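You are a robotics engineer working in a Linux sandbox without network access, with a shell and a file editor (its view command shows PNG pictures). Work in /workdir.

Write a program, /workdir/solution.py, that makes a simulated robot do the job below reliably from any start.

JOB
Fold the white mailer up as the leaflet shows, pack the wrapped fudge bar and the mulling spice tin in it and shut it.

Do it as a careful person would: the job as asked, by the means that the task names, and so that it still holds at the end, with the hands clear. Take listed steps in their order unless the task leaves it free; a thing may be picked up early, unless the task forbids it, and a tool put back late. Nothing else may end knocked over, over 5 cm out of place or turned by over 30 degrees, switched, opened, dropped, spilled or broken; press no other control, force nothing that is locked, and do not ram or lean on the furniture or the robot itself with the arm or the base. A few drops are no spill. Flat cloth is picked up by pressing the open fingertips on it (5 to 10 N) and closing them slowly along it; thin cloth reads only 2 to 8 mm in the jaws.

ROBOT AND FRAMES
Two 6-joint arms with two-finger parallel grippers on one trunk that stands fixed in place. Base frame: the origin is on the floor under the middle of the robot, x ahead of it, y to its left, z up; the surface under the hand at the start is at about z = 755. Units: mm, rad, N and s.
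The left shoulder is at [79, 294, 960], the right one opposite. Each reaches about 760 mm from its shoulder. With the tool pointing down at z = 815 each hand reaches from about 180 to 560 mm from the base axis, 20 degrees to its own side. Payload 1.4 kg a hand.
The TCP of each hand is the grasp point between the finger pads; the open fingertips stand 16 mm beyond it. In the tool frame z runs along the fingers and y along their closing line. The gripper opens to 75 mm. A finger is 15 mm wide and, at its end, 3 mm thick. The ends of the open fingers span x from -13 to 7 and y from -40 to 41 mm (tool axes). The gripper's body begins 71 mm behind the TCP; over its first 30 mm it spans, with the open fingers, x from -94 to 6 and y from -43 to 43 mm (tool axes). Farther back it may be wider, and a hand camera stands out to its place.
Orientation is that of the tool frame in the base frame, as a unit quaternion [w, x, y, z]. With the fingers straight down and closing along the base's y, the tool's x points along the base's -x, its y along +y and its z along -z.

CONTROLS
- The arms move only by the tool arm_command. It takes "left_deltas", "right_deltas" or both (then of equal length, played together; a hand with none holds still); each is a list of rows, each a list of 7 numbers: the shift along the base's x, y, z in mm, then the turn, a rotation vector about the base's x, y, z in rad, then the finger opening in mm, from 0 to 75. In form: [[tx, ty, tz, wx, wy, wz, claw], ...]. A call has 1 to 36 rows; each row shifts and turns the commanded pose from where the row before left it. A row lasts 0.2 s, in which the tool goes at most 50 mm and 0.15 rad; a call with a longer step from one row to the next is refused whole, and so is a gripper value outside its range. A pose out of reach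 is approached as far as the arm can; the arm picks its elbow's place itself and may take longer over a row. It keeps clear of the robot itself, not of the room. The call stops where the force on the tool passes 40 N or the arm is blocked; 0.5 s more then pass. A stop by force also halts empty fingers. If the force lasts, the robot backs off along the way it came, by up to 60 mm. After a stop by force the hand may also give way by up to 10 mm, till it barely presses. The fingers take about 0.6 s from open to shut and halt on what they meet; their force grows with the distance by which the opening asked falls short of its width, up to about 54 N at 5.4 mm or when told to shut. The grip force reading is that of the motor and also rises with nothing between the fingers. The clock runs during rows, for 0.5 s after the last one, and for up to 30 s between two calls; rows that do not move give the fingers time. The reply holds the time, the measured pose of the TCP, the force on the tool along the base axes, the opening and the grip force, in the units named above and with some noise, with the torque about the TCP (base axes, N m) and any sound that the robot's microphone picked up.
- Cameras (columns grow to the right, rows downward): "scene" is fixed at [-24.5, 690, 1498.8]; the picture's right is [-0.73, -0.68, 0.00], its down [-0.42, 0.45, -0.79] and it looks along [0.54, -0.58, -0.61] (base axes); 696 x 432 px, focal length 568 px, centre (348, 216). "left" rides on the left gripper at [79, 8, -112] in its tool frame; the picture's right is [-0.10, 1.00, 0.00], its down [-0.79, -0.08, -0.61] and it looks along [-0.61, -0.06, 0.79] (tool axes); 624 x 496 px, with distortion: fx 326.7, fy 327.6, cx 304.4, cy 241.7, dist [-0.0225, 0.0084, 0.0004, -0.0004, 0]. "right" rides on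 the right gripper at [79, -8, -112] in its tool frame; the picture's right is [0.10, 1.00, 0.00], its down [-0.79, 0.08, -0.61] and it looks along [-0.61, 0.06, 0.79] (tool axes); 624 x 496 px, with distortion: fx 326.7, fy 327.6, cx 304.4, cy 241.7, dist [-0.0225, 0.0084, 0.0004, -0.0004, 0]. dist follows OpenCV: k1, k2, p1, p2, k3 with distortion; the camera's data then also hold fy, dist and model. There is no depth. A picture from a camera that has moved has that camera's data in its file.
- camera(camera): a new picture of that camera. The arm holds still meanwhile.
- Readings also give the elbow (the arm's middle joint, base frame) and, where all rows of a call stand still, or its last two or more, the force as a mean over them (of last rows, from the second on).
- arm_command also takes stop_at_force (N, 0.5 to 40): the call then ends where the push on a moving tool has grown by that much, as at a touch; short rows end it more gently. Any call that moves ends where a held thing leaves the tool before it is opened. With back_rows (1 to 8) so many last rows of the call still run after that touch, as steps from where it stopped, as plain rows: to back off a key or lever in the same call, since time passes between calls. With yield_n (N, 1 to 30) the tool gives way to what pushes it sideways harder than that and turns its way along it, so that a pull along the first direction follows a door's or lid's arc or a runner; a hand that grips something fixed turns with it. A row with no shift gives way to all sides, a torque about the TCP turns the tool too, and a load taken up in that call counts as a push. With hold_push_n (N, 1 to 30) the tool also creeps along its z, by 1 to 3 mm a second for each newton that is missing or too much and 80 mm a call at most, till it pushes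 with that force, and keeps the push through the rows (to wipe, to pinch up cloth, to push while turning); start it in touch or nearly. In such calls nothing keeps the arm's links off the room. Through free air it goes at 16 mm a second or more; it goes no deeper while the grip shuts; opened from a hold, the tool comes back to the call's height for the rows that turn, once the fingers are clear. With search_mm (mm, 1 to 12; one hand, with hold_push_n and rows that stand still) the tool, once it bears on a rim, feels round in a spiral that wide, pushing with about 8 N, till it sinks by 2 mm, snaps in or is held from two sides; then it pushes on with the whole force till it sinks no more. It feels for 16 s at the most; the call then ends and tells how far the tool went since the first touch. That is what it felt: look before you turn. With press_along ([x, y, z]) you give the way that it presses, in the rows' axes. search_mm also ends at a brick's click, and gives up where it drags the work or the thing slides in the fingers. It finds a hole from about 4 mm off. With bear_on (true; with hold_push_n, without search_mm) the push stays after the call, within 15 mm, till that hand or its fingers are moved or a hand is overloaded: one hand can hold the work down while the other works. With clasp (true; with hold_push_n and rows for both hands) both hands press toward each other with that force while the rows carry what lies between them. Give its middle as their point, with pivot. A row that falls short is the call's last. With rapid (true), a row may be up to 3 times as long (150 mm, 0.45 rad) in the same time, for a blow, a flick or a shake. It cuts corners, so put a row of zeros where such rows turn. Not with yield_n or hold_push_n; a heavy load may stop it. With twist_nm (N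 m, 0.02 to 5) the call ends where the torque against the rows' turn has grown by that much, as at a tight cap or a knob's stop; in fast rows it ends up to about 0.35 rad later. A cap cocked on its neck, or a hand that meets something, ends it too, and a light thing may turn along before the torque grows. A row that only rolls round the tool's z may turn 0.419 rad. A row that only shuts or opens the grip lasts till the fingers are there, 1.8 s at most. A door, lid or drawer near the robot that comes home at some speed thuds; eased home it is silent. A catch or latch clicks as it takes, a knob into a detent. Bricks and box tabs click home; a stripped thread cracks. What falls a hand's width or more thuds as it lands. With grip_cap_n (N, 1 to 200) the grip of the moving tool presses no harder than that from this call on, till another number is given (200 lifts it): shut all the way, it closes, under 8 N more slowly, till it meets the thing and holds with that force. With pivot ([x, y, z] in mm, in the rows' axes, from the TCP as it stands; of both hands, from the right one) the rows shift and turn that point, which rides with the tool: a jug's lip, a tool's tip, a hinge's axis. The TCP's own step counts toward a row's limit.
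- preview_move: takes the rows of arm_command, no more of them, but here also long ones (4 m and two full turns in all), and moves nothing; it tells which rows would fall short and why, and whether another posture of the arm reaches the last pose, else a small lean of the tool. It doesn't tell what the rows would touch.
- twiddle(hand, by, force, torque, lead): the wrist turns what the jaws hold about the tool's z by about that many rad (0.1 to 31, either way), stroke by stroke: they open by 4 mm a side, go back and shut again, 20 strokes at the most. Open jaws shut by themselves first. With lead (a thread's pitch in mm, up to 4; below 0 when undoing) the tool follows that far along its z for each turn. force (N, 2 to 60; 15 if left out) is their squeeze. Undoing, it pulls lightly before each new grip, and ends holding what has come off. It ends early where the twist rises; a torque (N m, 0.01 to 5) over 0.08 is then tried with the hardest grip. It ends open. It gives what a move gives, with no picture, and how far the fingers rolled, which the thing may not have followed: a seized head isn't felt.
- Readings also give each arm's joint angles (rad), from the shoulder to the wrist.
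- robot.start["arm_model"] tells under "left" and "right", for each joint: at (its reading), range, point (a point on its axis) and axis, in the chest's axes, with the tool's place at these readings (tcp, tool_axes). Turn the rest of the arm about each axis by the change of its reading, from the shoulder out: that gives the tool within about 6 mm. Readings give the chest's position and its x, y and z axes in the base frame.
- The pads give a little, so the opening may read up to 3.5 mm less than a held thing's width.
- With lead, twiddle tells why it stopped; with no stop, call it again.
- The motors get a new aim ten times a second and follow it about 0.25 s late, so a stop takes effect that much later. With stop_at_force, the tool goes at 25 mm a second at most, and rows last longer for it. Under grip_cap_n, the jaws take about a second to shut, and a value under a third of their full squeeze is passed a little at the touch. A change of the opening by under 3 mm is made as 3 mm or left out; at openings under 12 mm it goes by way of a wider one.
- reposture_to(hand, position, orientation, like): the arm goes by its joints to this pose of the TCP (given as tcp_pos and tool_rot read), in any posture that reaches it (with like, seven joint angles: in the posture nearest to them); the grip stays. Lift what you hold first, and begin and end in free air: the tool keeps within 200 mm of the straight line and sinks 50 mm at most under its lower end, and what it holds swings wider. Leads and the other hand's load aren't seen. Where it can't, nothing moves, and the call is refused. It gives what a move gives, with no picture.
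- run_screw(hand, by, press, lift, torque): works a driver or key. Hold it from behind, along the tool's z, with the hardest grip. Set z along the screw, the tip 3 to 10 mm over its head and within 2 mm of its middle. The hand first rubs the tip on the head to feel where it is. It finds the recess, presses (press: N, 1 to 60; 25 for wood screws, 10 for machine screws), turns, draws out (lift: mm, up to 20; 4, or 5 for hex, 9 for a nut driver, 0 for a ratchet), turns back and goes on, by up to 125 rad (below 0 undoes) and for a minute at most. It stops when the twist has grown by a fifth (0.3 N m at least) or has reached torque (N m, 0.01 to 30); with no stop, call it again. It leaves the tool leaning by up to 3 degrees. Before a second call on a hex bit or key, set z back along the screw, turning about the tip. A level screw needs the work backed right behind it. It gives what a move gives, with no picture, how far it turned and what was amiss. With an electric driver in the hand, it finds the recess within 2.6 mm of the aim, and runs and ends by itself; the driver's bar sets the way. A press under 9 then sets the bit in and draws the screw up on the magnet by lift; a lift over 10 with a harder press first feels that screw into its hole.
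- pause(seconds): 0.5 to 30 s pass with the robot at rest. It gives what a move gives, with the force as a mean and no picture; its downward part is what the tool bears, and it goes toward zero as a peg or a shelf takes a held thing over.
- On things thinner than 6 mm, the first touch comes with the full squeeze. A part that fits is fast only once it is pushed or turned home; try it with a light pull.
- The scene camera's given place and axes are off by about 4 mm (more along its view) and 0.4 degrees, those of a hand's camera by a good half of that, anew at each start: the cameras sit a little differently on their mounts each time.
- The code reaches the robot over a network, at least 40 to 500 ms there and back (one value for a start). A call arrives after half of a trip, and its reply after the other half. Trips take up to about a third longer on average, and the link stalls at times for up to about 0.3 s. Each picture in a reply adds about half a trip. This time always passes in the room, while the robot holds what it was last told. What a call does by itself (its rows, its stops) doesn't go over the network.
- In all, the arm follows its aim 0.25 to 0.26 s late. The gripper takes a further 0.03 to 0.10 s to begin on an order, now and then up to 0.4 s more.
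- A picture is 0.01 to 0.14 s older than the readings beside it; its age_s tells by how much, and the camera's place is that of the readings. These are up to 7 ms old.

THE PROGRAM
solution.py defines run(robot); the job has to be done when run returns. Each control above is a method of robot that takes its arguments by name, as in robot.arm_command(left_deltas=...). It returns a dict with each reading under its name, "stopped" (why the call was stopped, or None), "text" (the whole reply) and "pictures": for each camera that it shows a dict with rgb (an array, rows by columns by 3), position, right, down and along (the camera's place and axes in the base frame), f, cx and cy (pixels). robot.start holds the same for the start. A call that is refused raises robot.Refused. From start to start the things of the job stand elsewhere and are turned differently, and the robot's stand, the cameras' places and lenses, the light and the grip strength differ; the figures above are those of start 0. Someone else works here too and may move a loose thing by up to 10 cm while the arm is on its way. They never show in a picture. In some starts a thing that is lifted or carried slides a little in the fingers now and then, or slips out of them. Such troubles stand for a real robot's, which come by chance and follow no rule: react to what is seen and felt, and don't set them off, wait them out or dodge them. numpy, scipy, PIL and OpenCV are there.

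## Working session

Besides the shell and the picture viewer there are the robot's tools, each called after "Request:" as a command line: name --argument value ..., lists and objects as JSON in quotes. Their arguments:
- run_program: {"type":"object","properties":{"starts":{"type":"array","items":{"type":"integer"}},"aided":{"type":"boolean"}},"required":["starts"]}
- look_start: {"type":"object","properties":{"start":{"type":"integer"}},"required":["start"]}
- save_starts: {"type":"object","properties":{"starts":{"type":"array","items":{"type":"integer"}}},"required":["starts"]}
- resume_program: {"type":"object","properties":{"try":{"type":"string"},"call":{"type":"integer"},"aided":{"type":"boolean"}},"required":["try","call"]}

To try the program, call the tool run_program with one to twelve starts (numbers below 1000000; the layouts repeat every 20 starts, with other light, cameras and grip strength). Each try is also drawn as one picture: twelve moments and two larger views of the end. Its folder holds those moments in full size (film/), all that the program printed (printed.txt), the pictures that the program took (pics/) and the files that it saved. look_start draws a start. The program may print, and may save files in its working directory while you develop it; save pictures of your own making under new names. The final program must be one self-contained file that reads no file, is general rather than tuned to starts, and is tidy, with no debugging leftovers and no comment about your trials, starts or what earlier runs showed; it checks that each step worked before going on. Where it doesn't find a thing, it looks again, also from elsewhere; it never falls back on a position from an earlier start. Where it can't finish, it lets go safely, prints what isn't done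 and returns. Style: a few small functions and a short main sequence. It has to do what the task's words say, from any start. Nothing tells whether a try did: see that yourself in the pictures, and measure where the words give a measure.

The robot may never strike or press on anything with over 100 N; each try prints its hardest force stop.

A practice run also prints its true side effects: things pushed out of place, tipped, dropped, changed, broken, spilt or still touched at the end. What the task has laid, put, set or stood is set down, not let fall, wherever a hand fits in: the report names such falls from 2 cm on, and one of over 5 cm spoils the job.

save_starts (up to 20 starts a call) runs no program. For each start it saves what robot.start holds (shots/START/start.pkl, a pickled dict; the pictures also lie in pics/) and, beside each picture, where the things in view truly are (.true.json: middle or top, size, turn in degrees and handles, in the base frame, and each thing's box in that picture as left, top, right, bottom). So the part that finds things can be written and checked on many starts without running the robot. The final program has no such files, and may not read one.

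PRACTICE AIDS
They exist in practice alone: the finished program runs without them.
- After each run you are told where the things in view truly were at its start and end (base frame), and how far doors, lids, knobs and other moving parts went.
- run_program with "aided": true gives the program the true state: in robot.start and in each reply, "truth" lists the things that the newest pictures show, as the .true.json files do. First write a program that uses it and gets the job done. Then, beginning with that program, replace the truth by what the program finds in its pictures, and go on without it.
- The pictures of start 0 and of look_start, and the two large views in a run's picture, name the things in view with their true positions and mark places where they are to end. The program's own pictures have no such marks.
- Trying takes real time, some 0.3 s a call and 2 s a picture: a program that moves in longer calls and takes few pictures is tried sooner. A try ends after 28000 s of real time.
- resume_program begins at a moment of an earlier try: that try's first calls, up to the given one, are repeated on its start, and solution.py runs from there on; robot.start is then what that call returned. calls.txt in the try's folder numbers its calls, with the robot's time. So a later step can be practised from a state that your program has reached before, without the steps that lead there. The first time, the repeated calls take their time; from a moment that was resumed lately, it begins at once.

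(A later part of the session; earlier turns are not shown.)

```bash
cd /workdir; cat src/b_bench.py
```

```text
# ---------------------------------------------------------------- moving and looking

WORK_PLACE = shift(385, 0, TABLE)
FREE_GRIP = 200


class At(NamedTuple):
    """A waypoint: the fingertips' pose, the force that they exert, their opening and their torque (N mm)."""
    pose: np.ndarray
    force: tuple = (0, 0, 0)
    grip: float = None
    torque: tuple = (0, 0, 0)


class Bench:
    """Both arms, and what is known of the mailer: its place in the room and the angles of its creases."""

    def __init__(self, robot):
        self.robot = robot
        self.arms = {s: Arm(s, robot.start) for s in SIDES}
        self.mailer = WORK_PLACE
        self.angles = dict.fromkeys(PANELS, 0.0)
        self.last_seen = {}
        self.clicks = 0

    def tips(self, s):
        return inv(self.mailer) @ self.arms[s].tool(self.arms[s].q) @ TIP

    def aim(self, s):
        return inv(self.mailer) @ self.arms[s].tool(self.arms[s].wanted) @ TIP

    def trail(self, s):
        return (self.aim(s) - self.tips(s))[:3, 3]

    def go(self, s, *path, **options):
        self.move({s: path}, **options)

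    def move(self, paths, step=30, **options):
        """Take the hands through their waypoints (or bare poses) together, by at most step in a row."""
        aims = {s: [(self.mailer @ self.aim(s), self.arms[s].push, self.arms[s].grip)] for s in paths}
        for k in range(max(map(len, paths.values()))):
            legs = {s: (aims[s][-1], self.in_room(path[k], aims[s][-1][2]) if k < len(path) else aims[s][-1])
                    for s, path in paths.items()}
            n = max(row_count(*leg, step) for leg in legs.values())
            for s, ((A, a, _), (B, b, grip)) in legs.items():
                aims[s] += [(blend(A, B, f), a + f * (b - a), grip) for f in np.arange(1, n + 1) / n]
        self.play({s: rows[1:] for s, rows in aims.items()}, **options)

    def in_room(self, at, grip):
        at = at if isinstance(at, At) else At(at)
        push = vec(at.force, at.torque) @ self.mailer[:3, :3].T
        return self.mailer @ at.pose, push, grip if at.grip is None else at.grip

    def play(self, aims, **options):
        """Send the aims as rows. Card that gives way between the fingers stops both arms early: go on from there."""
        arms = {s: copy.copy(self.arms[s]) for s in aims}
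        rows = {arm.name + '_deltas': [arm.row(*aim) for aim in aims[s][:36]] for s, arm in arms.items()}
        reply = self.robot.arm_command(**rows, **options)
        self.arms.update(arms)
        self.hear(reply)
        stop, done = reply['stopped'], 36
        idle = {s: [(self.mailer @ self.aim(s), arm.push, arm.grip)] for s, arm in self.arms.items() if s not in aims}
        for s, arm in self.arms.items():
            if stop or s in aims and 'out of reach' in reply['text']:
                arm.restart()
        if stop:
            require('left the tool' in stop, stop)
            if idle:
                self.play(idle)
            done = min(int(re.search(r'row (\d+)', stop)[1]), max(map(len, aims.values())) - 1)
        rest = {s: rows[done:] for s, rows in aims.items()}
        if all(rest.values()):
            self.play(rest, **options)

    def hear(self, reply):
        for arm in self.arms.values():
            arm.read(reply)
        self.clicks += sum(sounds.count('click') for sounds in re.findall(r'heard: (.*)', reply['text']))

    def grip(self, s, width, cap=FREE_GRIP, rows=3):
        """Open or shut the fingers where they are."""
        self.play({s: [(self.mailer @ self.aim(s), self.arms[s].push, width)] * rows}, grip_cap_n=cap)

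    def wait(self, seconds):
        self.hear(self.robot.pause(seconds=seconds))

    def settle(self, s):
        """In free air, make up for what is left of the joints' friction."""
        for _ in range(2):
            if np.linalg.norm(self.trail(s)) > 1.2:
                self.arms[s].learn_lag()
                self.go(s, self.aim(s))

    def look(self, camera):
        """A picture from a hand's camera, or with camera None from the fixed one; the hands are masked in it."""
        name = SIDES.get(camera, 'scene')
        view = View(self.robot.camera(camera=name)['pictures'][name])
        if camera:
            arm = self.arms[camera]
            arm.q = arm.solve(view.pose @ inv(CAMERA_MOUNT[camera]), arm.q)
            view.pose = arm.tool(arm.q) @ arm.mount
        for s, arm in self.arms.items():
            for hull in arm.hand_parts():
                view.hide(apply(inv(view.pose), hull), 5 if s == camera else 8)
        return view

    def sight(self, s, loose):
        """Measure the mailer's place and its loose creases (name: low, high) with a hand's camera. Gives the picture."""
        view, arm = self.look(s), self.arms[s]
        camera, angles = locate(view, self.mailer, self.angles, loose)
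        seen, tips = view.pose @ inv(camera), (self.mailer @ self.tips(s))[:3, 3]
        R = rz(yaw_of(seen))
        x, y, z = tips - R @ apply(inv(seen), tips)
        self.mailer, self.angles, arm.bias = rigid(R, (x, y, TABLE)), angles, arm.bias + (0, 0, TABLE - z)
        view.pose = self.mailer @ camera
        return view

    def approach(self, s, at, loose={}):
        """Go to a waypoint and look from there, once more if the mailer turns out to lie elsewhere."""
        for _ in range(3):
            expected = self.mailer
            self.go(s, at)
            view = self.sight(s, loose)
            if distance(self.mailer, expected) < 15:
                return view
        raise Stuck('the mailer does not stay in place')


def row_count(start, end, step):
    (A, a, _), (B, b, _) = start, end
    needs = distance(A, B) / step, np.linalg.norm(turn_of(B @ inv(A))) / 6.3, np.linalg.norm(b[0] - a[0]) / 3
    return int(np.ceil(max(*needs, 0.5)))


def outlook(b, s):
    """A hand's place of rest: clear of the mailer however it is folded, and with all of it in view."""
    if b.angles[part(s, 'outer')] > 80:
        return At(hand(s, (-10, 150, 190), -90, 30), grip=0)
    return At(hand(s, (-10, 215, 205), -90, 17), grip=75)


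def park(b, *hands):
    b.move({s: [outlook(b, s)] for s in hands}, step=45)


def survey(b, s, loose={}):
    """Look at the mailer from the hand's place of rest, and if that fails from nearer the robot."""
    try:
        b.approach(s, outlook(b, s), loose)
    except Stuck:
        b.approach(s, At(hand(s, (-70, 140, 200), -65, 15), grip=75), loose)
        park(b, s)


def let_go(b):
    """Open both hands a little, draw them back the way they point and park them."""
    for s in sorted(SIDES, key=lambda s: b.arms[s].push[0, 2], reverse=True):
        with suppress(Stuck, b.robot.Refused):
            pose = b.tips(s)
            if pose[2, 3] < 170:
                b.go(s, *[At(pose, grip=min(75, b.arms[s].width + 12))] * 3, grip_cap_n=FREE_GRIP)
                b.go(s, withdrawn(pose, 70), step=10)
        with suppress(Stuck, b.robot.Refused):
            park(b, s)


# ---------------------------------------------------------------- finding the mailer

def calibrate(b, sightings):
    """Fit the arms' errors and the mailer's place to camera poses seen against the blank; gives the typical miss."""
    guess = b.mailer

    def misses(x):
        b.mailer, out = shift(*30 * x[18:20]) @ guess @ rigid(rz(30 * x[20])), [x]
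        for arm, errors in zip(b.arms.values(), x[:18].reshape(2, 9)):
            arm.offsets, arm.bias = errors[:6] * JOINT_ERROR, errors[6:] * 7
        for s, q, camera in sightings:
            told, seen = b.arms[s].tool(q) @ TIP, b.mailer @ camera @ inv(b.arms[s].mount) @ TIP
            out += [(seen - told)[:3, 3], turn_of(seen @ inv(told)) / 0.35]
        return np.concatenate(out)
    x = least_squares(misses, np.zeros(21), loss='soft_l1', f_scale=1.5).x
    return np.sqrt(np.mean(misses(x)[21:] ** 2))


def sight_blank(b, s, pose, first):
    """The joint readings at a pose over the flat blank, and the camera's true pose there."""
    b.go(s, At(pose, grip=75), step=45)
    b.settle(s)
    view, arm = b.look(s), b.arms[s]
    if first:
        arm.mount = fit_mount(view, arm)
    return s, arm.q, locate(view, b.mailer, b.angles, {}, doubt=3)[0]


def find_mailer(b):
    """Find the flat blank, and learn from views of it how far the arms' readings are off."""
    for camera in (None, LEFT, RIGHT):
        view = b.look(camera)
        support, pose = search_place(view, inv(WORK_PLACE) @ view.pose, b.angles, 200)
        if support > 60:
            break
    require(support > 60, 'the flat mailer is not in sight')
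    b.mailer = view.pose @ inv(pose)
    park(b, LEFT, RIGHT)
    sightings = []
    for s in SIDES:
        poses = (hand(s, (-50, 40, 95), -25, 12), hand(s, (40, 60, 50), -20, 10, -25), hand(s, (0, 110, 70), -80, 15),
                 hand(s, (-20, 150, 60), -90, 30))
        for pose in poses:
            sightings.append(sight_blank(b, s, pose, pose is poses[0]))
            require(calibrate(b, sightings) < 3, 'the views of the mailer do not agree')
        park(b, s)
```

```bash
cd /workdir; cat src/a_base.py
```

```text
"""Fold the white mailer, pack the fudge bar and the spice tin in it and shut it.

Lengths are in mm, angles in degrees and forces in N. A hand's pose is that of its fingertips in the mailer's frame:
the origin is on the table under the middle of the mailer's floor, x points toward its lid and y to the left.
A hand, or a side of the mailer, is named by the sign s of its y.
"""
import copy
import re
from contextlib import contextmanager, suppress
from functools import partial
from typing import NamedTuple

import cv2
import numpy as np
from scipy.optimize import least_squares
from scipy.spatial.transform import Rotation

LEFT, RIGHT = 1, -1
SIDES = {LEFT: 'left', RIGHT: 'right'}
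TABLE = 755.0


class Stuck(Exception):
    """A step did not work."""


def require(condition, trouble):
    if not condition:
        raise Stuck(trouble)


# ---------------------------------------------------------------- geometry

def vec(*a):
    return np.array(a, float)


def unit(v):
    return v / (np.linalg.norm(v, axis=-1, keepdims=True) + 1e-12)


def turn(v):
    return cv2.Rodrigues(np.radians(np.asarray(v, float)))[0]


def turn_of(R):
    return np.degrees(Rotation.from_matrix(R[:3, :3]).as_rotvec())


def rx(angle):
    return turn((angle, 0, 0))


def ry(angle):
    return turn((0, angle, 0))


def rz(angle):
    return turn((0, 0, angle))


def rigid(R=np.eye(3), p=(0, 0, 0)):
    T = np.eye(4)
    T[:3, :3], T[:3, 3] = R, p
    return T


def about(point, R):
    return rigid(R, point - R @ point)


def shift(x=0, y=0, z=0):
    return rigid(p=(x, y, z))


def apply(T, P):
    return np.asarray(P, float) @ T[:3, :3].T + T[:3, 3]


def inv(T):
    return rigid(T[:3, :3].T, -T[:3, :3].T @ T[:3, 3])


def blend(A, B, f):
    return rigid(turn(f * turn_of(B @ inv(A))) @ A[:3, :3], A[:3, 3] + f * (B - A)[:3, 3])


def distance(A, B):
    return np.linalg.norm((A - B)[:3, 3])


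def yaw_of(T):
    return np.degrees(np.arctan2(T[1, 0], T[0, 0]))


def inside(outline, P):
    a = np.array(outline, float)
    b = np.roll(a, -1, 0)
    x, y = P[..., :1], P[..., 1:2]
    cut = a[:, 0] + (y - a[:, 1]) * (b[:, 0] - a[:, 0]) / (b[:, 1] - a[:, 1] + 1e-12)
    return (((a[:, 1] > y) != (b[:, 1] > y)) & (x < cut)).sum(-1) % 2 == 1


def hand(s, p, yaw=0, pitch=0, roll=0):
    """A pose of the left hand, or its mirror image for the right. Unturned, the fingers point down and the camera
    looks ahead; pitch lifts the fingers that way, roll swings them to the left and yaw turns all about the vertical."""
    return rigid(rz(s * yaw) @ rx(s * roll) @ ry(180 - pitch), (p[0], s * p[1], p[2]))


def withdrawn(pose, by):
    return pose @ shift(z=-by)


def down(force):
    return vec(0, 0, -force)


# ---------------------------------------------------------------- the arms

JOINTS = [0, 1, 3, 4, 5, 6]
JOINT_STIFFNESS = vec(80, 80, 80, 10, 10, 10) * 1000
JOINT_FRICTION = np.radians([0.2, 0.56, 0.45, 0.33, 0.33, 0.27])
JOINT_ERROR = np.radians([0.7, 0.7, 0.7, 2.5, 2.5, 2.5])
TIP = shift(6, 0, 15)
CAMERA_MOUNT = {LEFT: rigid(turn((-28.45, -31.35, 91.77)), (79.5, 7.9, -112.2)),
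                RIGHT: rigid(turn((-30.58, -27.70, 81.11)), (79.3, -7.6, -111.5))}
FINGER_OUTLINE = vec((8.3, 15.2, -35.8), (8.1, 6.3, -13.9), (8.0, 1.4, 15.0), (8.5, 0, 15.3), (-4.9, 0, 12.3),
                     (-26.3, 0, -12))
FINGER_PARTS = [vec((8.5, 0, 15.3), (8, 1.4, 15), (-5, 0, 12.3), (8, 6.3, -14), (8, 0, -14), (-28, 0, -14),
                    (-28, 5, -14)),
                vec((8, 6.3, -14), (8, 0, -14), (-28, 0, -14), (8, 26, -64), (8, 0, -64), (-75, 0, -64),
                    (-75, 26, -64))]
GRASP = hand(LEFT, (-2, 0, 1), 0, 30)
LOAD = apply(TIP @ inv(GRASP), [(x, y, z) for x in (-48, 48) for y in (-25, 25) for z in (-2, 20)])
HAND_BODY = vec(*[(x, y, z) for x in (-94, 10) for y in (-48, 48) for z in (-60, -125)])


class Arm:
    """One arm: its kinematics, the errors of its readings and the pose that it was last told."""

    def __init__(self, s, start):
        self.name = SIDES[s]
        model, chest = start['arm_model'][self.name], vec(*start['chest position'])
        self.home = np.array(model['at'])[JOINTS]
        self.limits = np.array(model['range'])[JOINTS]
        self.points = np.array(model['point'])[JOINTS] + chest
        self.axes = unit(np.array(model['axis'])[JOINTS])
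        self.rest = rigid(Rotation.from_matrix(np.array(model['tool_axes']).T).as_matrix(), model['tcp'] + chest)
        self.offsets, self.bias = np.zeros(6), np.zeros(3)
        self.mount, self.lag = CAMERA_MOUNT[s], np.zeros(6)
        self.read(start)
        self.grip = self.width
        self.restart()
        self.stopped = False

    def read(self, reply):
        w, *xyz = reply[self.name + '_tool_rot']
        self.reading = rigid(Rotation.from_quat([*xyz, w]).as_matrix(), reply[self.name + '_tcp_pos'])
        self.q = self.solve(self.reading, np.array(reply[self.name + '_joint angles'])[JOINTS])
        self.width = reply[self.name + '_width']

    def restart(self):
        """After a stop, the robot takes the measured pose as its command."""
        self.told, self.push, self.stopped = self.reading, np.zeros((2, 3)), True
        self.wanted, self.loaded, self.way = self.q, self.q, np.zeros(6)

    def chain(self, q):
        T, points, axes = np.eye(4), [], []
        for point, axis, angle in zip(self.points, self.axes, np.degrees(q - self.home)):
            points.append(apply(T, point))
            axes.append(T[:3, :3] @ axis)
            T = T @ about(point, turn(axis * angle))
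        return T @ self.rest, np.array(points), np.array(axes)

    def solve(self, goal, q):
        for _ in range(40):
            T, points, axes = self.chain(q)
            miss = np.r_[(goal - T)[:3, 3], 200 * np.radians(turn_of(goal @ inv(T)))]
            if np.abs(miss).max() < 0.03:
                return q
            J = np.vstack([np.cross(axes, T[:3, 3] - points).T, 200 * axes.T])
            step = np.linalg.solve(J.T @ J + 30 * np.eye(6), J.T @ miss)
            q = np.clip(q + step * min(1, 0.3 / np.abs(step).max()), *(self.limits + [-0.3, 0.3]).T)
        raise Stuck(f'the {self.name} hand cannot reach {goal[:3, 3].round()}')

    def tool(self, q):
        """Where the tool truly is at these joint readings."""
        return shift(*self.bias) @ self.chain(q + self.offsets)[0]

    def joints_for(self, tips, q):
        return self.solve(shift(*-self.bias) @ tips @ inv(TIP), q + self.offsets) - self.offsets

    def row(self, tips, push, grip):
        """The next row. It leads the soft joints by their friction and by as much as the push bends them."""
        self.wanted, self.push, self.grip = self.joints_for(tips, self.wanted), push, grip
        T, points, axes = self.chain(self.wanted)
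        torques = np.cross(axes, (T @ TIP)[:3, 3] - points) @ push[0] + axes @ push[1]
        loaded = self.wanted + torques / JOINT_STIFFNESS
        travel, self.loaded = loaded - self.loaded, loaded
        self.way = np.where(np.abs(travel) > 4e-4, np.sign(travel), self.way)
        self.lag = self.lag * np.exp(-np.abs(travel) / 0.5)
        T = self.chain(np.clip(loaded + self.way * JOINT_FRICTION + self.lag, *(self.limits + [0.02, -0.02]).T))[0]
        step, spin = (T - self.told)[:3, 3], turn_of(T @ inv(self.told))
        step, spin = step / max(1, np.linalg.norm(step) / 49), spin / max(1, np.linalg.norm(spin) / 8.5)
        self.told = rigid(turn(spin) @ self.told[:3, :3], self.told[:3, 3] + step)
        return [*step.tolist(), *np.radians(spin).tolist(), float(grip)]

    def learn_lag(self):
        """Put what is missing in free air down to the joints, or after a stop to the command that the robot took."""
        if self.stopped:
            wanted, self.stopped = self.chain(self.wanted)[0], False
            self.told = rigid((self.reading @ inv(wanted) @ self.told)[:3, :3],
                              (self.told + self.reading - wanted)[:3, 3])
        else:
            miss = self.wanted - self.q
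            way = np.where(np.abs(miss) > 1e-3, np.sign(miss), self.way)
            self.lag, self.way = np.clip(self.lag + np.where(way == self.way, 0.8, 0.4) * miss, -0.015, 0.015), way

    def hand_parts(self):
        fingers = [part * (1, s, 1) + (0, s * self.width / 2, 0) for s in SIDES for part in FINGER_PARTS]
        load = [LOAD] if self.grip == 0 and self.width > 30 else []
        return [apply(self.tool(self.q), part) for part in fingers + [HAND_BODY] + load]


# ---------------------------------------------------------------- pictures

IMAGE_WEIGHT = 0.3


class View:
    """One picture, with its lens and the pose of its camera. Its methods take points in the camera's frame.

    An edge is a point on a border, with two neighbours: one outward, where it is mostly darker, and one along it."""

    def __init__(self, picture):
        self.rgb = picture['rgb']
        axes = np.column_stack([picture['right'], picture['down'], picture['along']])
        self.pose = rigid(Rotation.from_matrix(axes).as_matrix(), picture['position'])
        self.focal = vec(picture['f'], picture.get('fy', picture['f']))
        self.centre = vec(picture['cx'], picture['cy'])
        self.dist = picture.get('dist', (0, 0))
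        self.smooth = cv2.GaussianBlur(self.rgb.astype('f4'), (0, 0), 0.6)
        self.hidden = np.ones(self.rgb.shape[:2], 'u1')
        self.hidden[2:-2, 2:-2] = 0

    def project(self, P):
        xy = P[..., :2] / np.maximum(P[..., 2:], 5)
        r = np.minimum((xy ** 2).sum(-1, keepdims=True), 2)
        return self.centre + self.focal * xy * (1 + r * (self.dist[0] + r * self.dist[1]))

    def hide(self, P, margin):
        if P[:, 2].max() > 5:
            hull = cv2.convexHull(np.clip(self.project(P), -5000, 5000).astype('i4'))
            cv2.fillConvexPoly(self.hidden, hull, 1)
            cv2.polylines(self.hidden, [hull], True, 1, 2 * margin)

    def trace(self, edges):
        """The pixels of edges, and their normals toward the dark side."""
        uv, outward, onward = self.project(edges).transpose(1, 0, 2)
        normal = unit(onward - uv)[:, ::-1] * (1, -1)
        return uv, normal * np.sign(np.sum(normal * (outward - uv), 1, keepdims=True))

    def steps(self, edges, reach, rising):
        """Across each edge, the five clearest steps in colour within reach: their offsets in pixels and their weights,
        in which a step to a brighter colour counts by the factor rising. Also tells which edges are in view."""
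        uv, normal = self.trace(edges)
        out = np.arange(-reach - 1, reach + 1.1, 0.5)
        at = (uv[:, None] + normal[:, None] * out[:, None]).astype('f4')
        along = np.float32(normal[:, None, ::-1] * (1, -1))
        line = np.mean([cv2.remap(self.smooth, at + d * along, None, cv2.INTER_LINEAR) for d in (-1.5, 0, 1.5)], 0)
        free = cv2.remap(self.hidden, at, None, cv2.INTER_NEAREST, borderValue=1) == 0
        free &= edges[:, :1, 2] > 25
        drop = line[:, :-2] - line[:, 2:]
        size = np.sqrt(np.mean(drop ** 2, -1))
        before, height, after = size[:, :-2], size[:, 1:-1], size[:, 2:]
        weight = (height >= before) * (height > after) * free[:, 2:-2] * np.maximum(height - 2, 0) / (height + 4)
        weight *= np.where(drop[:, 1:-1, 2] > 0, 1, rising)
        offset = out[2:-2] + 0.25 * (before - after) / np.minimum(before - 2 * height + after, -1e-6)
        best = np.argsort(-weight, 1)[:, :5]
        return np.take_along_axis(offset, best, 1), np.take_along_axis(weight, best, 1), free[:, len(out) // 2]

    def step_maps(self, reach):
        """For eight directions: how much each pixel speaks for a step within reach of it."""
        level = np.log(self.smooth.min(-1) + 20)
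        slope = (cv2.Sobel(level, -1, 1, 0) + 1j * cv2.Sobel(level, -1, 0, 1)) / 8
        disc = cv2.getStructuringElement(cv2.MORPH_ELLIPSE, (2 * reach + 1,) * 2)
        maps = []
        for k in range(8):
            fall = -slope * np.exp(-1j * k * np.pi / 4)
            clear = np.clip((fall.real - 0.7 * np.abs(fall.imag) - 0.015) / 0.05, 0, 1) * (self.hidden == 0)
            near = cv2.dilate(clear, disc)
            maps.append((near - 0.25 - 0.5 * cv2.blur(near, (61, 61))) * (self.hidden == 0))
        return np.array(maps)

    def support(self, maps, edges, shifts=np.zeros((1, 3))):
        """How much the picture speaks for the edges at each of the shifts."""
        direction = np.rint(np.arctan2(*self.trace(edges)[1].T[::-1]) * 4 / np.pi).astype(int) % 8
        uv = np.clip(self.project(edges[:, 0] + shifts[:, None]) + 0.5, 0, np.array(maps.shape[:0:-1]) - 1).astype(int)
        return maps[direction, uv[..., 1], uv[..., 0]].sum(1)

    def fit(self, shape, spread, reaches, rising=0):
        """Fit a shape's parameters, which lie within about spread of zero, to the steps in the picture.

        shape(x) picks the edges that show at x and gives the function that places them. For each reach, many
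        scattered trials are drawn toward the steps near them, and the one that explains most of them is kept."""
        x, random = np.zeros(len(spread)), np.random.default_rng(0)
        for reach in reaches:
            place = shape(x)
            uv, normal = self.trace(place(x))
            offset, weight, _ = self.steps(place(x), reach, rising)
            J = np.column_stack([np.sum((self.project(place(x + d)[:, 0]) - uv) * normal, 1) / 0.01
                                 for d in 0.01 * np.eye(len(x))])
            trials = random.normal(size=(40, len(x))) * spread
            trials *= np.linspace(0, 0.6 * reach, 40)[:, None] / (np.abs(trials @ J.T).mean(1, keepdims=True) + reach / 4)
            for width in np.geomspace(max(1, reach / 3), 0.8, 10):
                miss = offset - (trials @ J.T)[..., None]
                near = 1 / (1 + (miss / width) ** 2)
                pull = IMAGE_WEIGHT * weight * near ** 2 / width ** 2
                score = IMAGE_WEIGHT * np.max(weight * near, 2).sum(1) - np.sum(((x + trials) / spread) ** 2, 1)
                trials += np.linalg.solve(J.T @ (pull.sum(2)[..., None] * J) + np.diag(spread ** -2),
                                          (np.sum(pull * miss, 2) @ J - (x + trials) / spread ** 2)[..., None])[..., 0]
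            x = x + trials[score.argmax()]
        return x

    def agreement(self, edges, rising=0):
        """The share of the edges in view that the picture bears out, counting at least 70 as in view."""
        offset, weight, in_view = self.steps(edges, 2, rising)
        return np.sum(np.any((np.abs(offset) < 1.3) & (weight > 0.15), 1)) / max(70, in_view.sum())


def edges_along(points, spacing, outward):
    """Edges at even spacing on a polyline; outward(point, direction) points to their dark side."""
    edges = []
    for a, b in zip(points[:-1], points[1:]):
        n, onward = max(1, int(np.linalg.norm(b - a) / spacing)), unit(b - a)
        for p in a + np.outer((np.arange(n) + 0.5) / n, b - a):
            edges.append((p, p + 0.1 * unit(outward(p, onward)), p + 0.1 * onward))
    return np.array(edges)


def edges_around(outline, spacing, sense=1):
    """Edges on a level outline that is bright inside (sense 1) or dark inside (sense -1)."""
    sense *= np.sign(cv2.contourArea(np.float32(outline), True))
    return edges_along(np.c_[outline, np.zeros(len(outline))], spacing, lambda p, t: np.cross(t, (0, 0, sense)))


def nudged(pose, x, pivot):
    return shift(*x[:3]) @ about(pivot, turn(x[3:6])) @ pose


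def fit_mount(view, arm):
    """Where a hand's camera sits, from the outline of its dark fingers."""
    eye = arm.mount[:3, 3]
    edges = np.vstack([edges_along(FINGER_OUTLINE * (1, s, 1) + (0, s * arm.width / 2, 0), 1.5,
                                   lambda p, t: s * np.cross(t, p - eye)) for s in SIDES])
    view = copy.copy(view)
    view.hidden = 0 * view.hidden
    x = view.fit(lambda _: lambda x: apply(inv(shift(*x) @ arm.mount), edges), vec(4, 4, 4), (14, 8, 4, 2.5))
    return shift(*x) @ arm.mount


# ---------------------------------------------------------------- the mailer

CARD = 3.0


def part(s, name):
    return f'{SIDES[s]} {name}'


def mailer_panels():
    """name: (parent, point on its crease, axis of its fold, outline), as the blank lies flat."""
    def mirrored(*half):
        return list(half) + [(x, -y) for x, y in half[::-1]]
    front = mirrored((-54, 86.5), (-116, 86.5), (-116, 10.5), (-108.5, 7.5), (-105.5, 0.1))
    flap = mirrored((220, 74), (257, 74), (265, 72.5), (271, 68), (275.5, 62), (277, 54))
    ear = [(57.3, 87), (57.3, 133), (60.5, 137), (98, 137), (113, 112), (114, 87)]
    wing = [(118, 79), (121, 92), (127, 101), (137, 111), (150, 122), (162, 131), (196, 131), (215, 79)]
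    panels = {'floor': (None, (0, 0), (1, 0, 0), mirrored((-54, 88), (54, 88))),
              'front': ('floor', (-54, 0), (0, 1, 0), front),
              'back': ('floor', (54, 0), (0, -1, 0), mirrored((54, 86.5), (115, 86.5))),
              'lid': ('back', (115, 0), (0, -1, 0), mirrored((115, 78), (220, 78))),
              'flap': ('lid', (220, 0), (0, -1, 0), flap)}
    for s in SIDES:
        for name, parent, crease, outline in (
                ('front ear', 'front', 85.3, [(-x, y) for x, y in ear]),
                ('back ear', 'back', 85.3, ear),
                ('wing', 'lid', 77.3, wing),
                ('outer', 'floor', 88.3, [(56, 88), (56, 150), (-56, 150), (-56, 88)]),
                ('top', part(s, 'outer'), 149.4, [(52, 150), (52, 156), (-52, 156), (-52, 150)]),
                ('inner', part(s, 'top'), 155.6, [(52, 156), (49.5, 218), (-49.5, 218), (-52, 156)])):
            panels[part(s, name)] = (parent, (0, s * crease), (s, 0, 0), [(x, s * y) for x, y in outline])
    return panels


PANELS = mailer_panels()
SLOTS = [[(x, y), (x, y + 4.5), (x + 22.3, y + 4.5), (x + 22.3, y), (x, y)] for x in (17.8, -40.1) for y in (80.5, -85)]


def blank_edges():
    """The edges of all slots and panels on both faces of the flat blank. For each, the number of its panel and that
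    of the panel which folds there: 0 for a cut edge."""
    found = [(edge, 0, 0) for slot in SLOTS for edge in edges_around(slot, 3, -1)]
    for k, (name, (parent, _, _, outline)) in enumerate(PANELS.items()):
        edges = edges_around(outline + outline[:1], 3)
        beyond = edges[:, 0] + 20 * (edges[:, 1] - edges[:, 0])
        crease = np.max([max(j, k) * inside(panel[3], beyond) for j, (other, panel) in enumerate(PANELS.items())
                         if name == panel[0] or other == parent], 0)
        found += [(edge, k, j) for edge, j in zip(edges, crease)]
    return map(np.array, zip(*[(edge + (0, 0, z), k, j) for edge, k, j in found for z in (0, CARD)]))


EDGES, EDGE_PANEL, EDGE_CREASE = blank_edges()


def panel_poses(angles):
    """Each panel's map from the flat blank to the mailer's frame."""
    poses = {}
    for name, (parent, crease, axis, _) in PANELS.items():
        fold = about(vec(*crease, CARD / 2), turn(angles.get(name, 0) * vec(*axis)))
        poses[name] = poses.get(parent, np.eye(4)) @ fold
    return poses


def on_panel(name, point, angles):
    """Where a point of the flat blank lies once folded, and which way its panel goes on folding."""
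    pose = panel_poses(angles)[name]
    return apply(pose, point), pose[:3, 2]


def folded(numbers, angles):
    stack = np.array(list(panel_poses(angles).values()))[EDGE_PANEL[numbers]]
    return EDGES[numbers] @ stack[:, :3, :3].transpose(0, 2, 1) + stack[:, None, :3, 3]


def in_sight(P, eye, angles, panel=-1):
    """Which of these points no panel but their own hides from an eye."""
    seen = np.ones(len(P), bool)
    for k, (name, pose) in enumerate(panel_poses(angles).items()):
        a, b = (apply(inv(pose), p) for p in (eye, P))
        f = (a[2] - CARD * (a[2] > 0)) / (a[2] - b[:, 2] + 1e-9)
        seen &= ~((f > 0) & (f < 0.999) & (panel != k) & inside(PANELS[name][3], a + f[:, None] * (b - a)))
    return seen


def edges_in_sight(eye, angles):
    """The numbers of the edges that show to an eye: the borders of faces and of cut sides that are turned to it."""
    eyes = np.array([apply(inv(pose), eye) for pose in panel_poses(angles).values()])[EDGE_PANEL]
    face = (eyes[:, 2] > CARD / 2) == (EDGES[:, 0, 2] > 0)
    side = np.sum(unit(eyes - EDGES[:, 0]) * unit(EDGES[:, 1] - EDGES[:, 0]), 1) > 0.4
    bent = np.abs([angles.get(name, 0) for name in PANELS])[EDGE_CREASE] > 35
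    shown = np.flatnonzero(np.where(EDGE_CREASE, face & bent, face | side))
    return shown[in_sight(folded(shown, angles)[:, 0], eye, angles, EDGE_PANEL[shown])]


def mailer_edges(camera, angles):
    """The edges that show to a camera: those that stand out against the room, and the others."""
    eye = camera[:3, 3]
    shown = edges_in_sight(eye, angles)
    edges = folded(shown, angles)
    P, outward, onward = edges.transpose(1, 0, 2)
    across = unit(np.cross(P - eye, onward - P))
    beside = P + 2 * across * np.sign(np.sum(across * (outward - P), 1, keepdims=True))
    outline = in_sight(eye + 10 * (beside - eye), eye, angles, EDGE_PANEL[shown])
    return edges[outline], edges[~outline]


def search_place(view, camera, angles, span):
    """Slide and turn the mailer on the table by up to span: the best support, and the camera's pose in its frame."""
    edges, maps = mailer_edges(camera, angles)[0][::2], view.step_maps(5)
    steps = np.arange(-span, span + 1, 4)
    shifts = vec(*[(x, y, 0) for x in steps for y in steps])
    found = []
    for yaw in 2.5 * np.arange(-min(span // 8, 12), min(span // 8, 12) + 1):
        support = view.support(maps, apply(inv(camera) @ rigid(rz(yaw)), edges), shifts @ camera[:3, :3])
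        support -= (np.linalg.norm(shifts, axis=1) + 2 * abs(yaw)) / span
        found.append((support.max(), inv(rigid(rz(yaw), shifts[support.argmax()])) @ camera))
    return max(found, key=lambda place: place[0])


def search_angles(view, camera, angles, loose):
    """Try each loose crease through its range (name: low, high) and keep the angle with the best support."""
    maps, angles = view.step_maps(3), dict(angles)
    either_way = np.maximum(maps, np.roll(maps, 4, 0)) - 0.1
    for name in [name for name in PANELS if name in loose]:
        def support(angle):
            outline, inner = (apply(inv(camera), edges) for edges in mailer_edges(camera, {**angles, name: angle}))
            return view.support(maps, outline)[0] + view.support(either_way, inner)[0] - abs(angle - angles[name]) / 30
        angles[name] = max([angles[name], *np.arange(*loose[name], 3.0)], key=support)
    return angles


def fit_mailer(view, camera, angles, loose, doubt):
    """Refine the camera's pose in the mailer's frame and the loose creases; also gives the picture's agreement."""
    def state(x):
        moved = {name: angles[name] + d for name, d in zip(loose, x[6:])}
        return nudged(camera, x, apply(camera, (0, 0, 140))), {**angles, **moved}

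    def shape(x):
        pose, now = state(x)
        shown = edges_in_sight(pose[:3, 3], now)

        def place(x):
            pose, now = state(x)
            return apply(inv(pose), folded(shown, now))
        return place
    spread = np.r_[doubt * vec(4, 4, 3, 1, 1, 2), [5.0] * len(loose)]
    camera, angles = state(view.fit(shape, spread, np.geomspace(10 * doubt, 3, 2 + doubt), 0.7))
    return camera, angles, view.agreement(apply(inv(camera), np.vstack(mailer_edges(camera, angles))), 0.7)


def locate(view, mailer, angles, loose, doubt=1):
    """The camera's pose in the mailer's frame and the creases' angles. The search widens till the picture agrees."""
    guess, fits = inv(mailer) @ view.pose, []
    for span, enough in ((0, 0.82), (32, 0.65), (128, 0.52)):
        camera = search_place(view, guess, angles, span)[1] if span else guess
        fits.append(fit_mailer(view, camera, search_angles(view, camera, angles, loose), loose, doubt))
        *best, agreement = max(fits, key=lambda fit: fit[2])
        if agreement > enough:
            return best
    raise Stuck('the mailer is not in sight')


# ---------------------------------------------------------------- the things to pack

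class Item(NamedTuple):
    """A flat thing with a white label on top; tint is the step in hues from the label to its rim."""
    name: str
    side: int
    size: tuple
    label: tuple
    tint: tuple


FUDGE = Item('fudge bar', LEFT, (92, 46, 18), (59.5, 36), (-0.19, 0.2, 0.32))
TIN = Item('spice tin', RIGHT, (81, 49, 18), (57.5, 34.5), (-0.3, -0.38, 0.24))


def hues(rgb):
    """Brightness, red against green and green against blue, such that a change of light adds the same to all pixels."""
    return np.log(np.float32(rgb) + 6) @ np.float32([(0, 1, 0), (0.4, -1, 1), (0, 0, -1)])


def search_label(view, item, middle, span):
    """Where round middle the item lies level: how many sides of its label match (up to 4), and its pose."""
    cell, tint, colours = 1.5, vec(*item.tint), hues(view.rgb)
    steps = np.arange(-span, span + 1, cell)
    grid = np.stack(np.meshgrid(steps, steps, [item.size[2]], indexing='ij'), -1)[:, :, 0]
    found = []
    for yaw in range(0, 180, 5):
        frame = middle @ rigid(rz(yaw))
        top = cv2.remap(colours, view.project(apply(inv(view.pose) @ frame, grid)).astype('f4'), None, cv2.INTER_LINEAR)
        sides = 0
        for axis in (0, 1):
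            band = cv2.blur(top, (int(0.8 * item.label[1 - axis] / cell) | 1, 1)[::1 - 2 * axis])
            half = round(item.label[axis] / 2 / cell)
            for way in (1, -1):
                rim, *label = (np.roll(band, -way * (half + d), axis) for d in (2, -1, -2, -3))
                step = rim - np.mean(label, 0)
                share = np.clip(step @ tint / (tint @ tint), 0.7, 1.2)[..., None]
                sides = sides + np.maximum(1 - np.linalg.norm(step / share - tint, axis=-1) / np.linalg.norm(tint), 0)
        i, j = np.unravel_index(sides.argmax(), sides.shape)
        found.append((sides[i, j], frame @ shift(steps[i], steps[j])))
    return max(found, key=lambda place: place[0])


def spot(view, item, middle, span, spread=vec(3, 3, 8, 0.5, 0.5, 4)):
    """The item's pose, if its label shows within span of middle; spread tells how freely it may be fitted."""
    sides, pose = search_label(view, item, middle, span + 40)
    border, frame = (edges_around((np.array(item.label) / 2 - inset) * [(1, 1), (-1, 1), (-1, -1), (1, -1), (1, 1)], 2)
                     + (0, 0, item.size[2]) for inset in (0, 2.95))
    reach = max(3, 3 * view.focal[0] / distance(view.pose, pose))

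    def moved(x):
        return pose @ nudged(np.eye(4), x, vec(0, 0, item.size[2]))

    def place(x):
        return apply(inv(view.pose) @ moved(x), np.vstack([border, frame]))
    x = view.fit(lambda _: place, spread, (2 * reach, reach, 3, 2))
    return moved(x) if sides > 1.5 and view.agreement(place(x)[:len(border)]) > 0.6 else None
```

```bash
cd /workdir; sed -n 305,330p src/c_steps.py; cat devrun.py; cat mk.sh o.sh tr.sh; cat tmp/calls.py
```

```text
    b.angles.update(side_wall(s, 51, 45, 66))


def seat_tabs(b, s):
    """Squeeze the double wall shut while lifting it, then stroke it down till both its tabs have clicked home."""
    def at(z, y=85.3, force=0, grip=None):
        return At(hand(s, (0, y, z), 0, 30), down(force), grip)
    b.clicks = 0
    b.go(s, at(32, 82, grip=30), at(36, 84, grip=22), step=2)
    for squeeze in (5, 8, 4, 10, 6):
        b.go(s, *[at(36, grip=15)] * 2, at(41), *[at(43, grip=0)] * 3, step=2, grip_cap_n=FREE_GRIP)
        if b.arms[s].width < 6.5:
            break
        b.go(s, *[at(40)] * 3, grip_cap_n=squeeze)
        b.go(s, at(26, force=4 + 1.5 * squeeze), step=2)
        if b.clicks >= 2:
            b.angles.update({**side_wall(s), part(s, 'front ear'): 90, part(s, 'back ear'): 90}, front=88, back=89)
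            break
    b.go(s, *[at(28, grip=30)] * 4, at(100), hand(s, (-30, 130, 150), -40, 30), grip_cap_n=FREE_GRIP)


def lock_side(b, s):
    name = part(s, 'outer')
    loose = {**WALLS, name: (0, 92)}
    survey(b, -s, WALLS)
    with holding_front(b, -s):
"""Development wrapper round sol.py: logs estimates against the truth, keeps pictures and checkpoints."""
import sys,pickle,glob,copy,traceback,inspect,time
sys.path.insert(0,'/workdir')
import numpy as np, sol
from sheet import folder
from dev import things,angles_of,ab,brief
np.set_printoptions(precision=0,suppress=True,linewidth=200)
def where():
    f=inspect.currentframe()
    while f:
        if f.f_code.co_filename.endswith('sol.py') and f.f_code.co_name not in('go','move','play','grip','approach','park','survey','look','sight','settle','wait'): return f'{f.f_code.co_name}:{f.f_lineno}'
        f=f.f_back
def state(b): return copy.deepcopy({k:v for k,v in b.__dict__.items() if k!='robot'})
class Spy:
    def __init__(s,robot,n=0): s._r=robot; s.start=robot.start; s.Refused=robot.Refused; s.n=n; s.log=[]; s.calls=[]; s.last=robot.start; s.truth=robot.start.get('truth'); s.bench=None
    def __getattr__(s,name):
        def f(**kw):
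            r=getattr(s._r,name)(**kw); s.n+=1; w=where()
            if r.get('truth'): s.truth=r['truth']
            if name=='camera':
                p=r['pictures'][kw['camera']]
                s.log.append(dict(tag=f'{s.n} {w}',cam=kw['camera'],pic=p,truth=r.get('truth'),state=state(s.bench)))
            else:
                s.last=r; s.calls.append(dict(n=s.n,at=w,kw=kw,reply={k:v for k,v in r.items() if k not in('pictures',)}))
                if r.get('stopped'): print('  STOP',s.n,w,r['stopped'][:90])
                for l in r['text'].split('\n'):
                    if any(k in l.lower() for k in('heard','short','reach')): print('  TEXT',s.n,w,l[-100:])
            return r
        return f
FIT=[]; CHEAT=[]
def true_place(t):
    m=[x for x in things(t) if x['name']=='white mailer']
    return sol.rigid(sol.rz(m[0]['yaw']+90),(*m[0]['centre'][:2],sol.TABLE)) if m else None
def cheat(b,s,loose,sight):
    """True angles; the place from the picture, begun at the true one plus the last offset."""
    view=b.look(s); t=b.robot.truth; b.angles={**b.angles,**angles_of(t)}; P=true_place(t); look=b.look; arm=b.arms[s]; bias=arm.bias
    first=not hasattr(b,'off')
    if P is not None and not first: b.mailer=b.off@P
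    G=b.mailer; b.look=lambda s: view
    sp=sol.search_place; sol.search_place=lambda view,camera,angles,span: sp(view,camera,angles,16)
    try:
        sight(b,s,{})
        if not first and (sol.distance(b.mailer,G)>11 or abs(sol.yaw_of(sol.inv(G)@b.mailer))>4): FIT.append('FAR'); b.mailer=G; arm.bias=bias
        elif P is not None: b.off=sol.shift(*(b.mailer-P)[:3,3])
    except sol.Stuck: FIT.append('NONE')
    finally: del b.look; sol.search_place=sp
    return view
def hook():
    fit,sight,spot,hear,cal=sol.fit_mailer,sol.Bench.sight,sol.spot,sol.Bench.hear,sol.calibrate
    def fit2(*a,**k): r=fit(*a,**k); FIT.append(f'{r[2]:.2f}'); return r
    def sight2(b,s,loose,*a,**k):
        del FIT[:]; old=b.mailer
        try: return cheat(b,s,loose,sight) if CHEAT else sight(b,s,loose,*a,**k)
        finally:
            t=b.robot.truth; A=angles_of(t); m=[x for x in things(t) if x['name']=='white mailer']; L=b.robot.log[-1]; L.update(loose=loose,after=state(b))
            d=sol.inv(old)@b.mailer
            e=f"err{b.mailer[0,3]-m[0]['centre'][0]:.0f},{b.mailer[1,3]-m[0]['centre'][1]:.0f},{sol.yaw_of(b.mailer)-m[0]['yaw']-90:.0f}" if m else ''
            off=[k for k in sol.PANELS if k in loose or (k in A and abs(A[k]-b.angles[k])>12)]
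            print(f" #{len(b.robot.log)-1} {b.robot.n} {where()} {'LR'[s<0]} {' '.join(FIT)} M{b.mailer[0,3]:.0f},{b.mailer[1,3]:.0f},{sol.yaw_of(b.mailer):.0f} d{d[0,3]:.0f},{d[1,3]:.0f} {e} h{b.arms[s].bias[2]:.0f}",*[f"{ab(k)}{'=' if k in loose else '!'}{b.angles[k]:.0f}"+(f'/{A[k]:.0f}' if k in A else '') for k in off])
    def spot2(view,item,*a,**k):
        r=spot(view,item,*a,**k); b=B[0]; T=[x for x in things(b.robot.truth) if item.name in x['name']]; b.robot.log[-1].update(spot=(item.name,a,r,view.pose))
        print(f" #{len(b.robot.log)-1} {b.robot.n} {where()} {item.name}",None if r is None else f'{r[:3,3]} y{sol.yaw_of(r):.0f}','true',*[f"{np.array(x['centre'])} y{x['yaw']} t{x.get('tilt')}" for x in T]); return r
    def hear2(b,r):
        hear(b,r); c=b.robot.calls[-1]; c.update(tips={s:b.tips(s) for s in sol.SIDES},aim={s:b.aim(s) for s in sol.SIDES},push={s:b.arms[s].push for s in sol.SIDES})
    def cal2(b,s): r=cal(b,s); len(s)==8 and print(' calib',*FIT,f'rms {r:.2f}',np.degrees([a.offsets for a in b.arms.values()]).round(1).tolist(),*[a.bias for a in b.arms.values()],b.mailer[:2,3]); return r
    sol.fit_mailer,sol.Bench.sight,sol.spot,sol.Bench.hear,sol.calibrate=fit2,sight2,spot2,hear2,cal2
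B=[]
def film(names,rows,cams):
    """Cut the moves of these functions into short calls, with a picture after each."""
    play=sol.Bench.play
    def play2(b,aims,**o):
        w=where()
        if w.split(':')[0] not in names or getattr(b,'_in',0): return play(b,aims,**o)
        n=len(next(iter(aims.values()))); k=-(-n//rows); cuts=np.linspace(0,n,k+1).round().astype(int)
        for i,j in zip(cuts,cuts[1:]):
            b._in=1
            try: play(b,{s:a[i:j] for s,a in aims.items()},**o)
            finally: b._in=0
            for c in cams: b.robot.camera(camera=sol.SIDES[{'own':1,'other':-1}[c]*list(aims)[0]] if c in('own','other') else c)
            print(f"   ~{len(b.robot.log)-len(cams)} {w}",*[f"{'LR'[s<0]}{b.aim(s)[:3,3]} tr{b.trail(s)} w{b.arms[s].width:.0f}/{b.arms[s].grip:.0f}" for s in aims],'|',' '.join(x for x in brief(b.robot.truth).split() if not SHOW or any(x.startswith(p) for p in SHOW)))
    sol.Bench.play=play2
SHOW=[]
def main(robot,resume=None,until=99,tries=None,snap=(),rows=6,cams=('scene',),show='',cheating=False,steps=0):
    """resume: (run, step number)"""
    out=sys.stdout; sys.stdout=open('out.txt','w',buffering=1); hook(); film(snap,rows,cams); SHOW[:]=show.split(); CHEAT[:]=[1]*cheating; first=0; t0=time.time()
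    if resume:
        cks=[(r[1],*pickle.load(open(folder(r[0])+f'/ck_{r[1]}.pkl','rb'))) for r in ([resume] if isinstance(resume,tuple) else resume)]
        first,n,st=min(cks,key=lambda c:sum(np.abs(a.reading[:3,3]-robot.start[a.name+'_tcp_pos']).sum() for a in c[2]['arms'].values()))
        if steps: until=first+steps-1
        for a in st['arms'].values():
            if hasattr(a,'rising'): a.lag=np.zeros(6); a.way=2.*a.rising-1; del a.rising
        b=sol.Bench.__new__(sol.Bench); b.__dict__.update(st); b.robot=spy=Spy(robot,n)
    else: spy=Spy(robot); b=sol.Bench(spy)
    spy.bench=b; B.append(b); res='all done'
    try:
        for k,(what,step) in list(enumerate(sol.STEPS))[first:until+1]:
            pickle.dump((spy.n,state(b)),open(f'ck_{k}.pkl','wb')); print(f"STEP {k} {what} call {spy.n} t{spy.last['time_s']:.0f} real{time.time()-t0:.0f}")
            if not sol.attempt(b,step,**({'tries':tries} if tries else {})): res=f'FAILED {k} {what}'; break
        else: pickle.dump((spy.n,state(b)),open(f'ck_{k+1}.pkl','wb'))
    except Exception: traceback.print_exc(file=sys.stdout); res='CRASH'
    print('END',res,spy.n,brief(spy.truth)); pickle.dump(spy.log,open('log.pkl','wb')); pickle.dump(spy.calls,open('calls.pkl','wb')); sys.stdout=out; print(res)
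#!/bin/bash
# mk.sh "kwargs": dev solution.py round the current sol.py
cd /workdir; ./build.sh; printf "import sys\nsys.path.insert(0,'/workdir')\nimport devrun\ndef run(robot): devrun.main(robot,$1)\n" > solution.py
#!/bin/bash
# o.sh run start from_step [to_step]
sed -n "/STEP $3 /,/STEP $((${4:-99}+1)) /p" /workdir/runs/$(printf %03d $1)_start$2/out.txt | grep -v '^END' | sed -E 's/; the commanded pose.*//; s/heard: //' | cut -c1-${W:-150}
#!/bin/bash
for f in /workdir/runs/$(printf %03d $1)_*; do echo -n "${f##*start}: "; awk '/^STEP/{s=$2} /^Trouble/{sub(/^Trouble: (the )?/,""); printf "[%s %s] ", s, substr($0,1,44)} /^END/{print $2,$3,$4}' $f/out.txt; done
import sys; sys.path.insert(0,'/workdir')
import sheet,numpy as np,sol
from dev import *
np.set_printoptions(precision=0,suppress=True,linewidth=200)
show=sys.argv[2].split() if len(sys.argv)>2 else []
for run,lo,hi in eval(sys.argv[1]):
    print(run)
    for c in sheet.load(run,'calls'):
        if lo<=c['n']<=hi:
            r=c['reply']; o=[]
            for s,h in sol.SIDES.items():
                if h+'_deltas' in c['kw']: o.append(f"{h[0].upper()}{c['tips'][s][:3,3]} tr{(c['aim'][s]-c['tips'][s])[:3,3]} w{r[h+'_width']:.1f}/{c['kw'][h+'_deltas'][-1][-1]:.0f} F{r[h+'_finger_force']:.0f}")
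            if o: print(c['n'],c['at'].split(':')[0][:9]+':'+c['at'].split(':')[1],*o,*[x for x in brief(r.get('truth')).split() if x.split('=')[0] in show or x[0] in 'My' and 'M' in show],'CLICK'*r['text'].count('click'),'STOP' if r['stopped'] else '')
```

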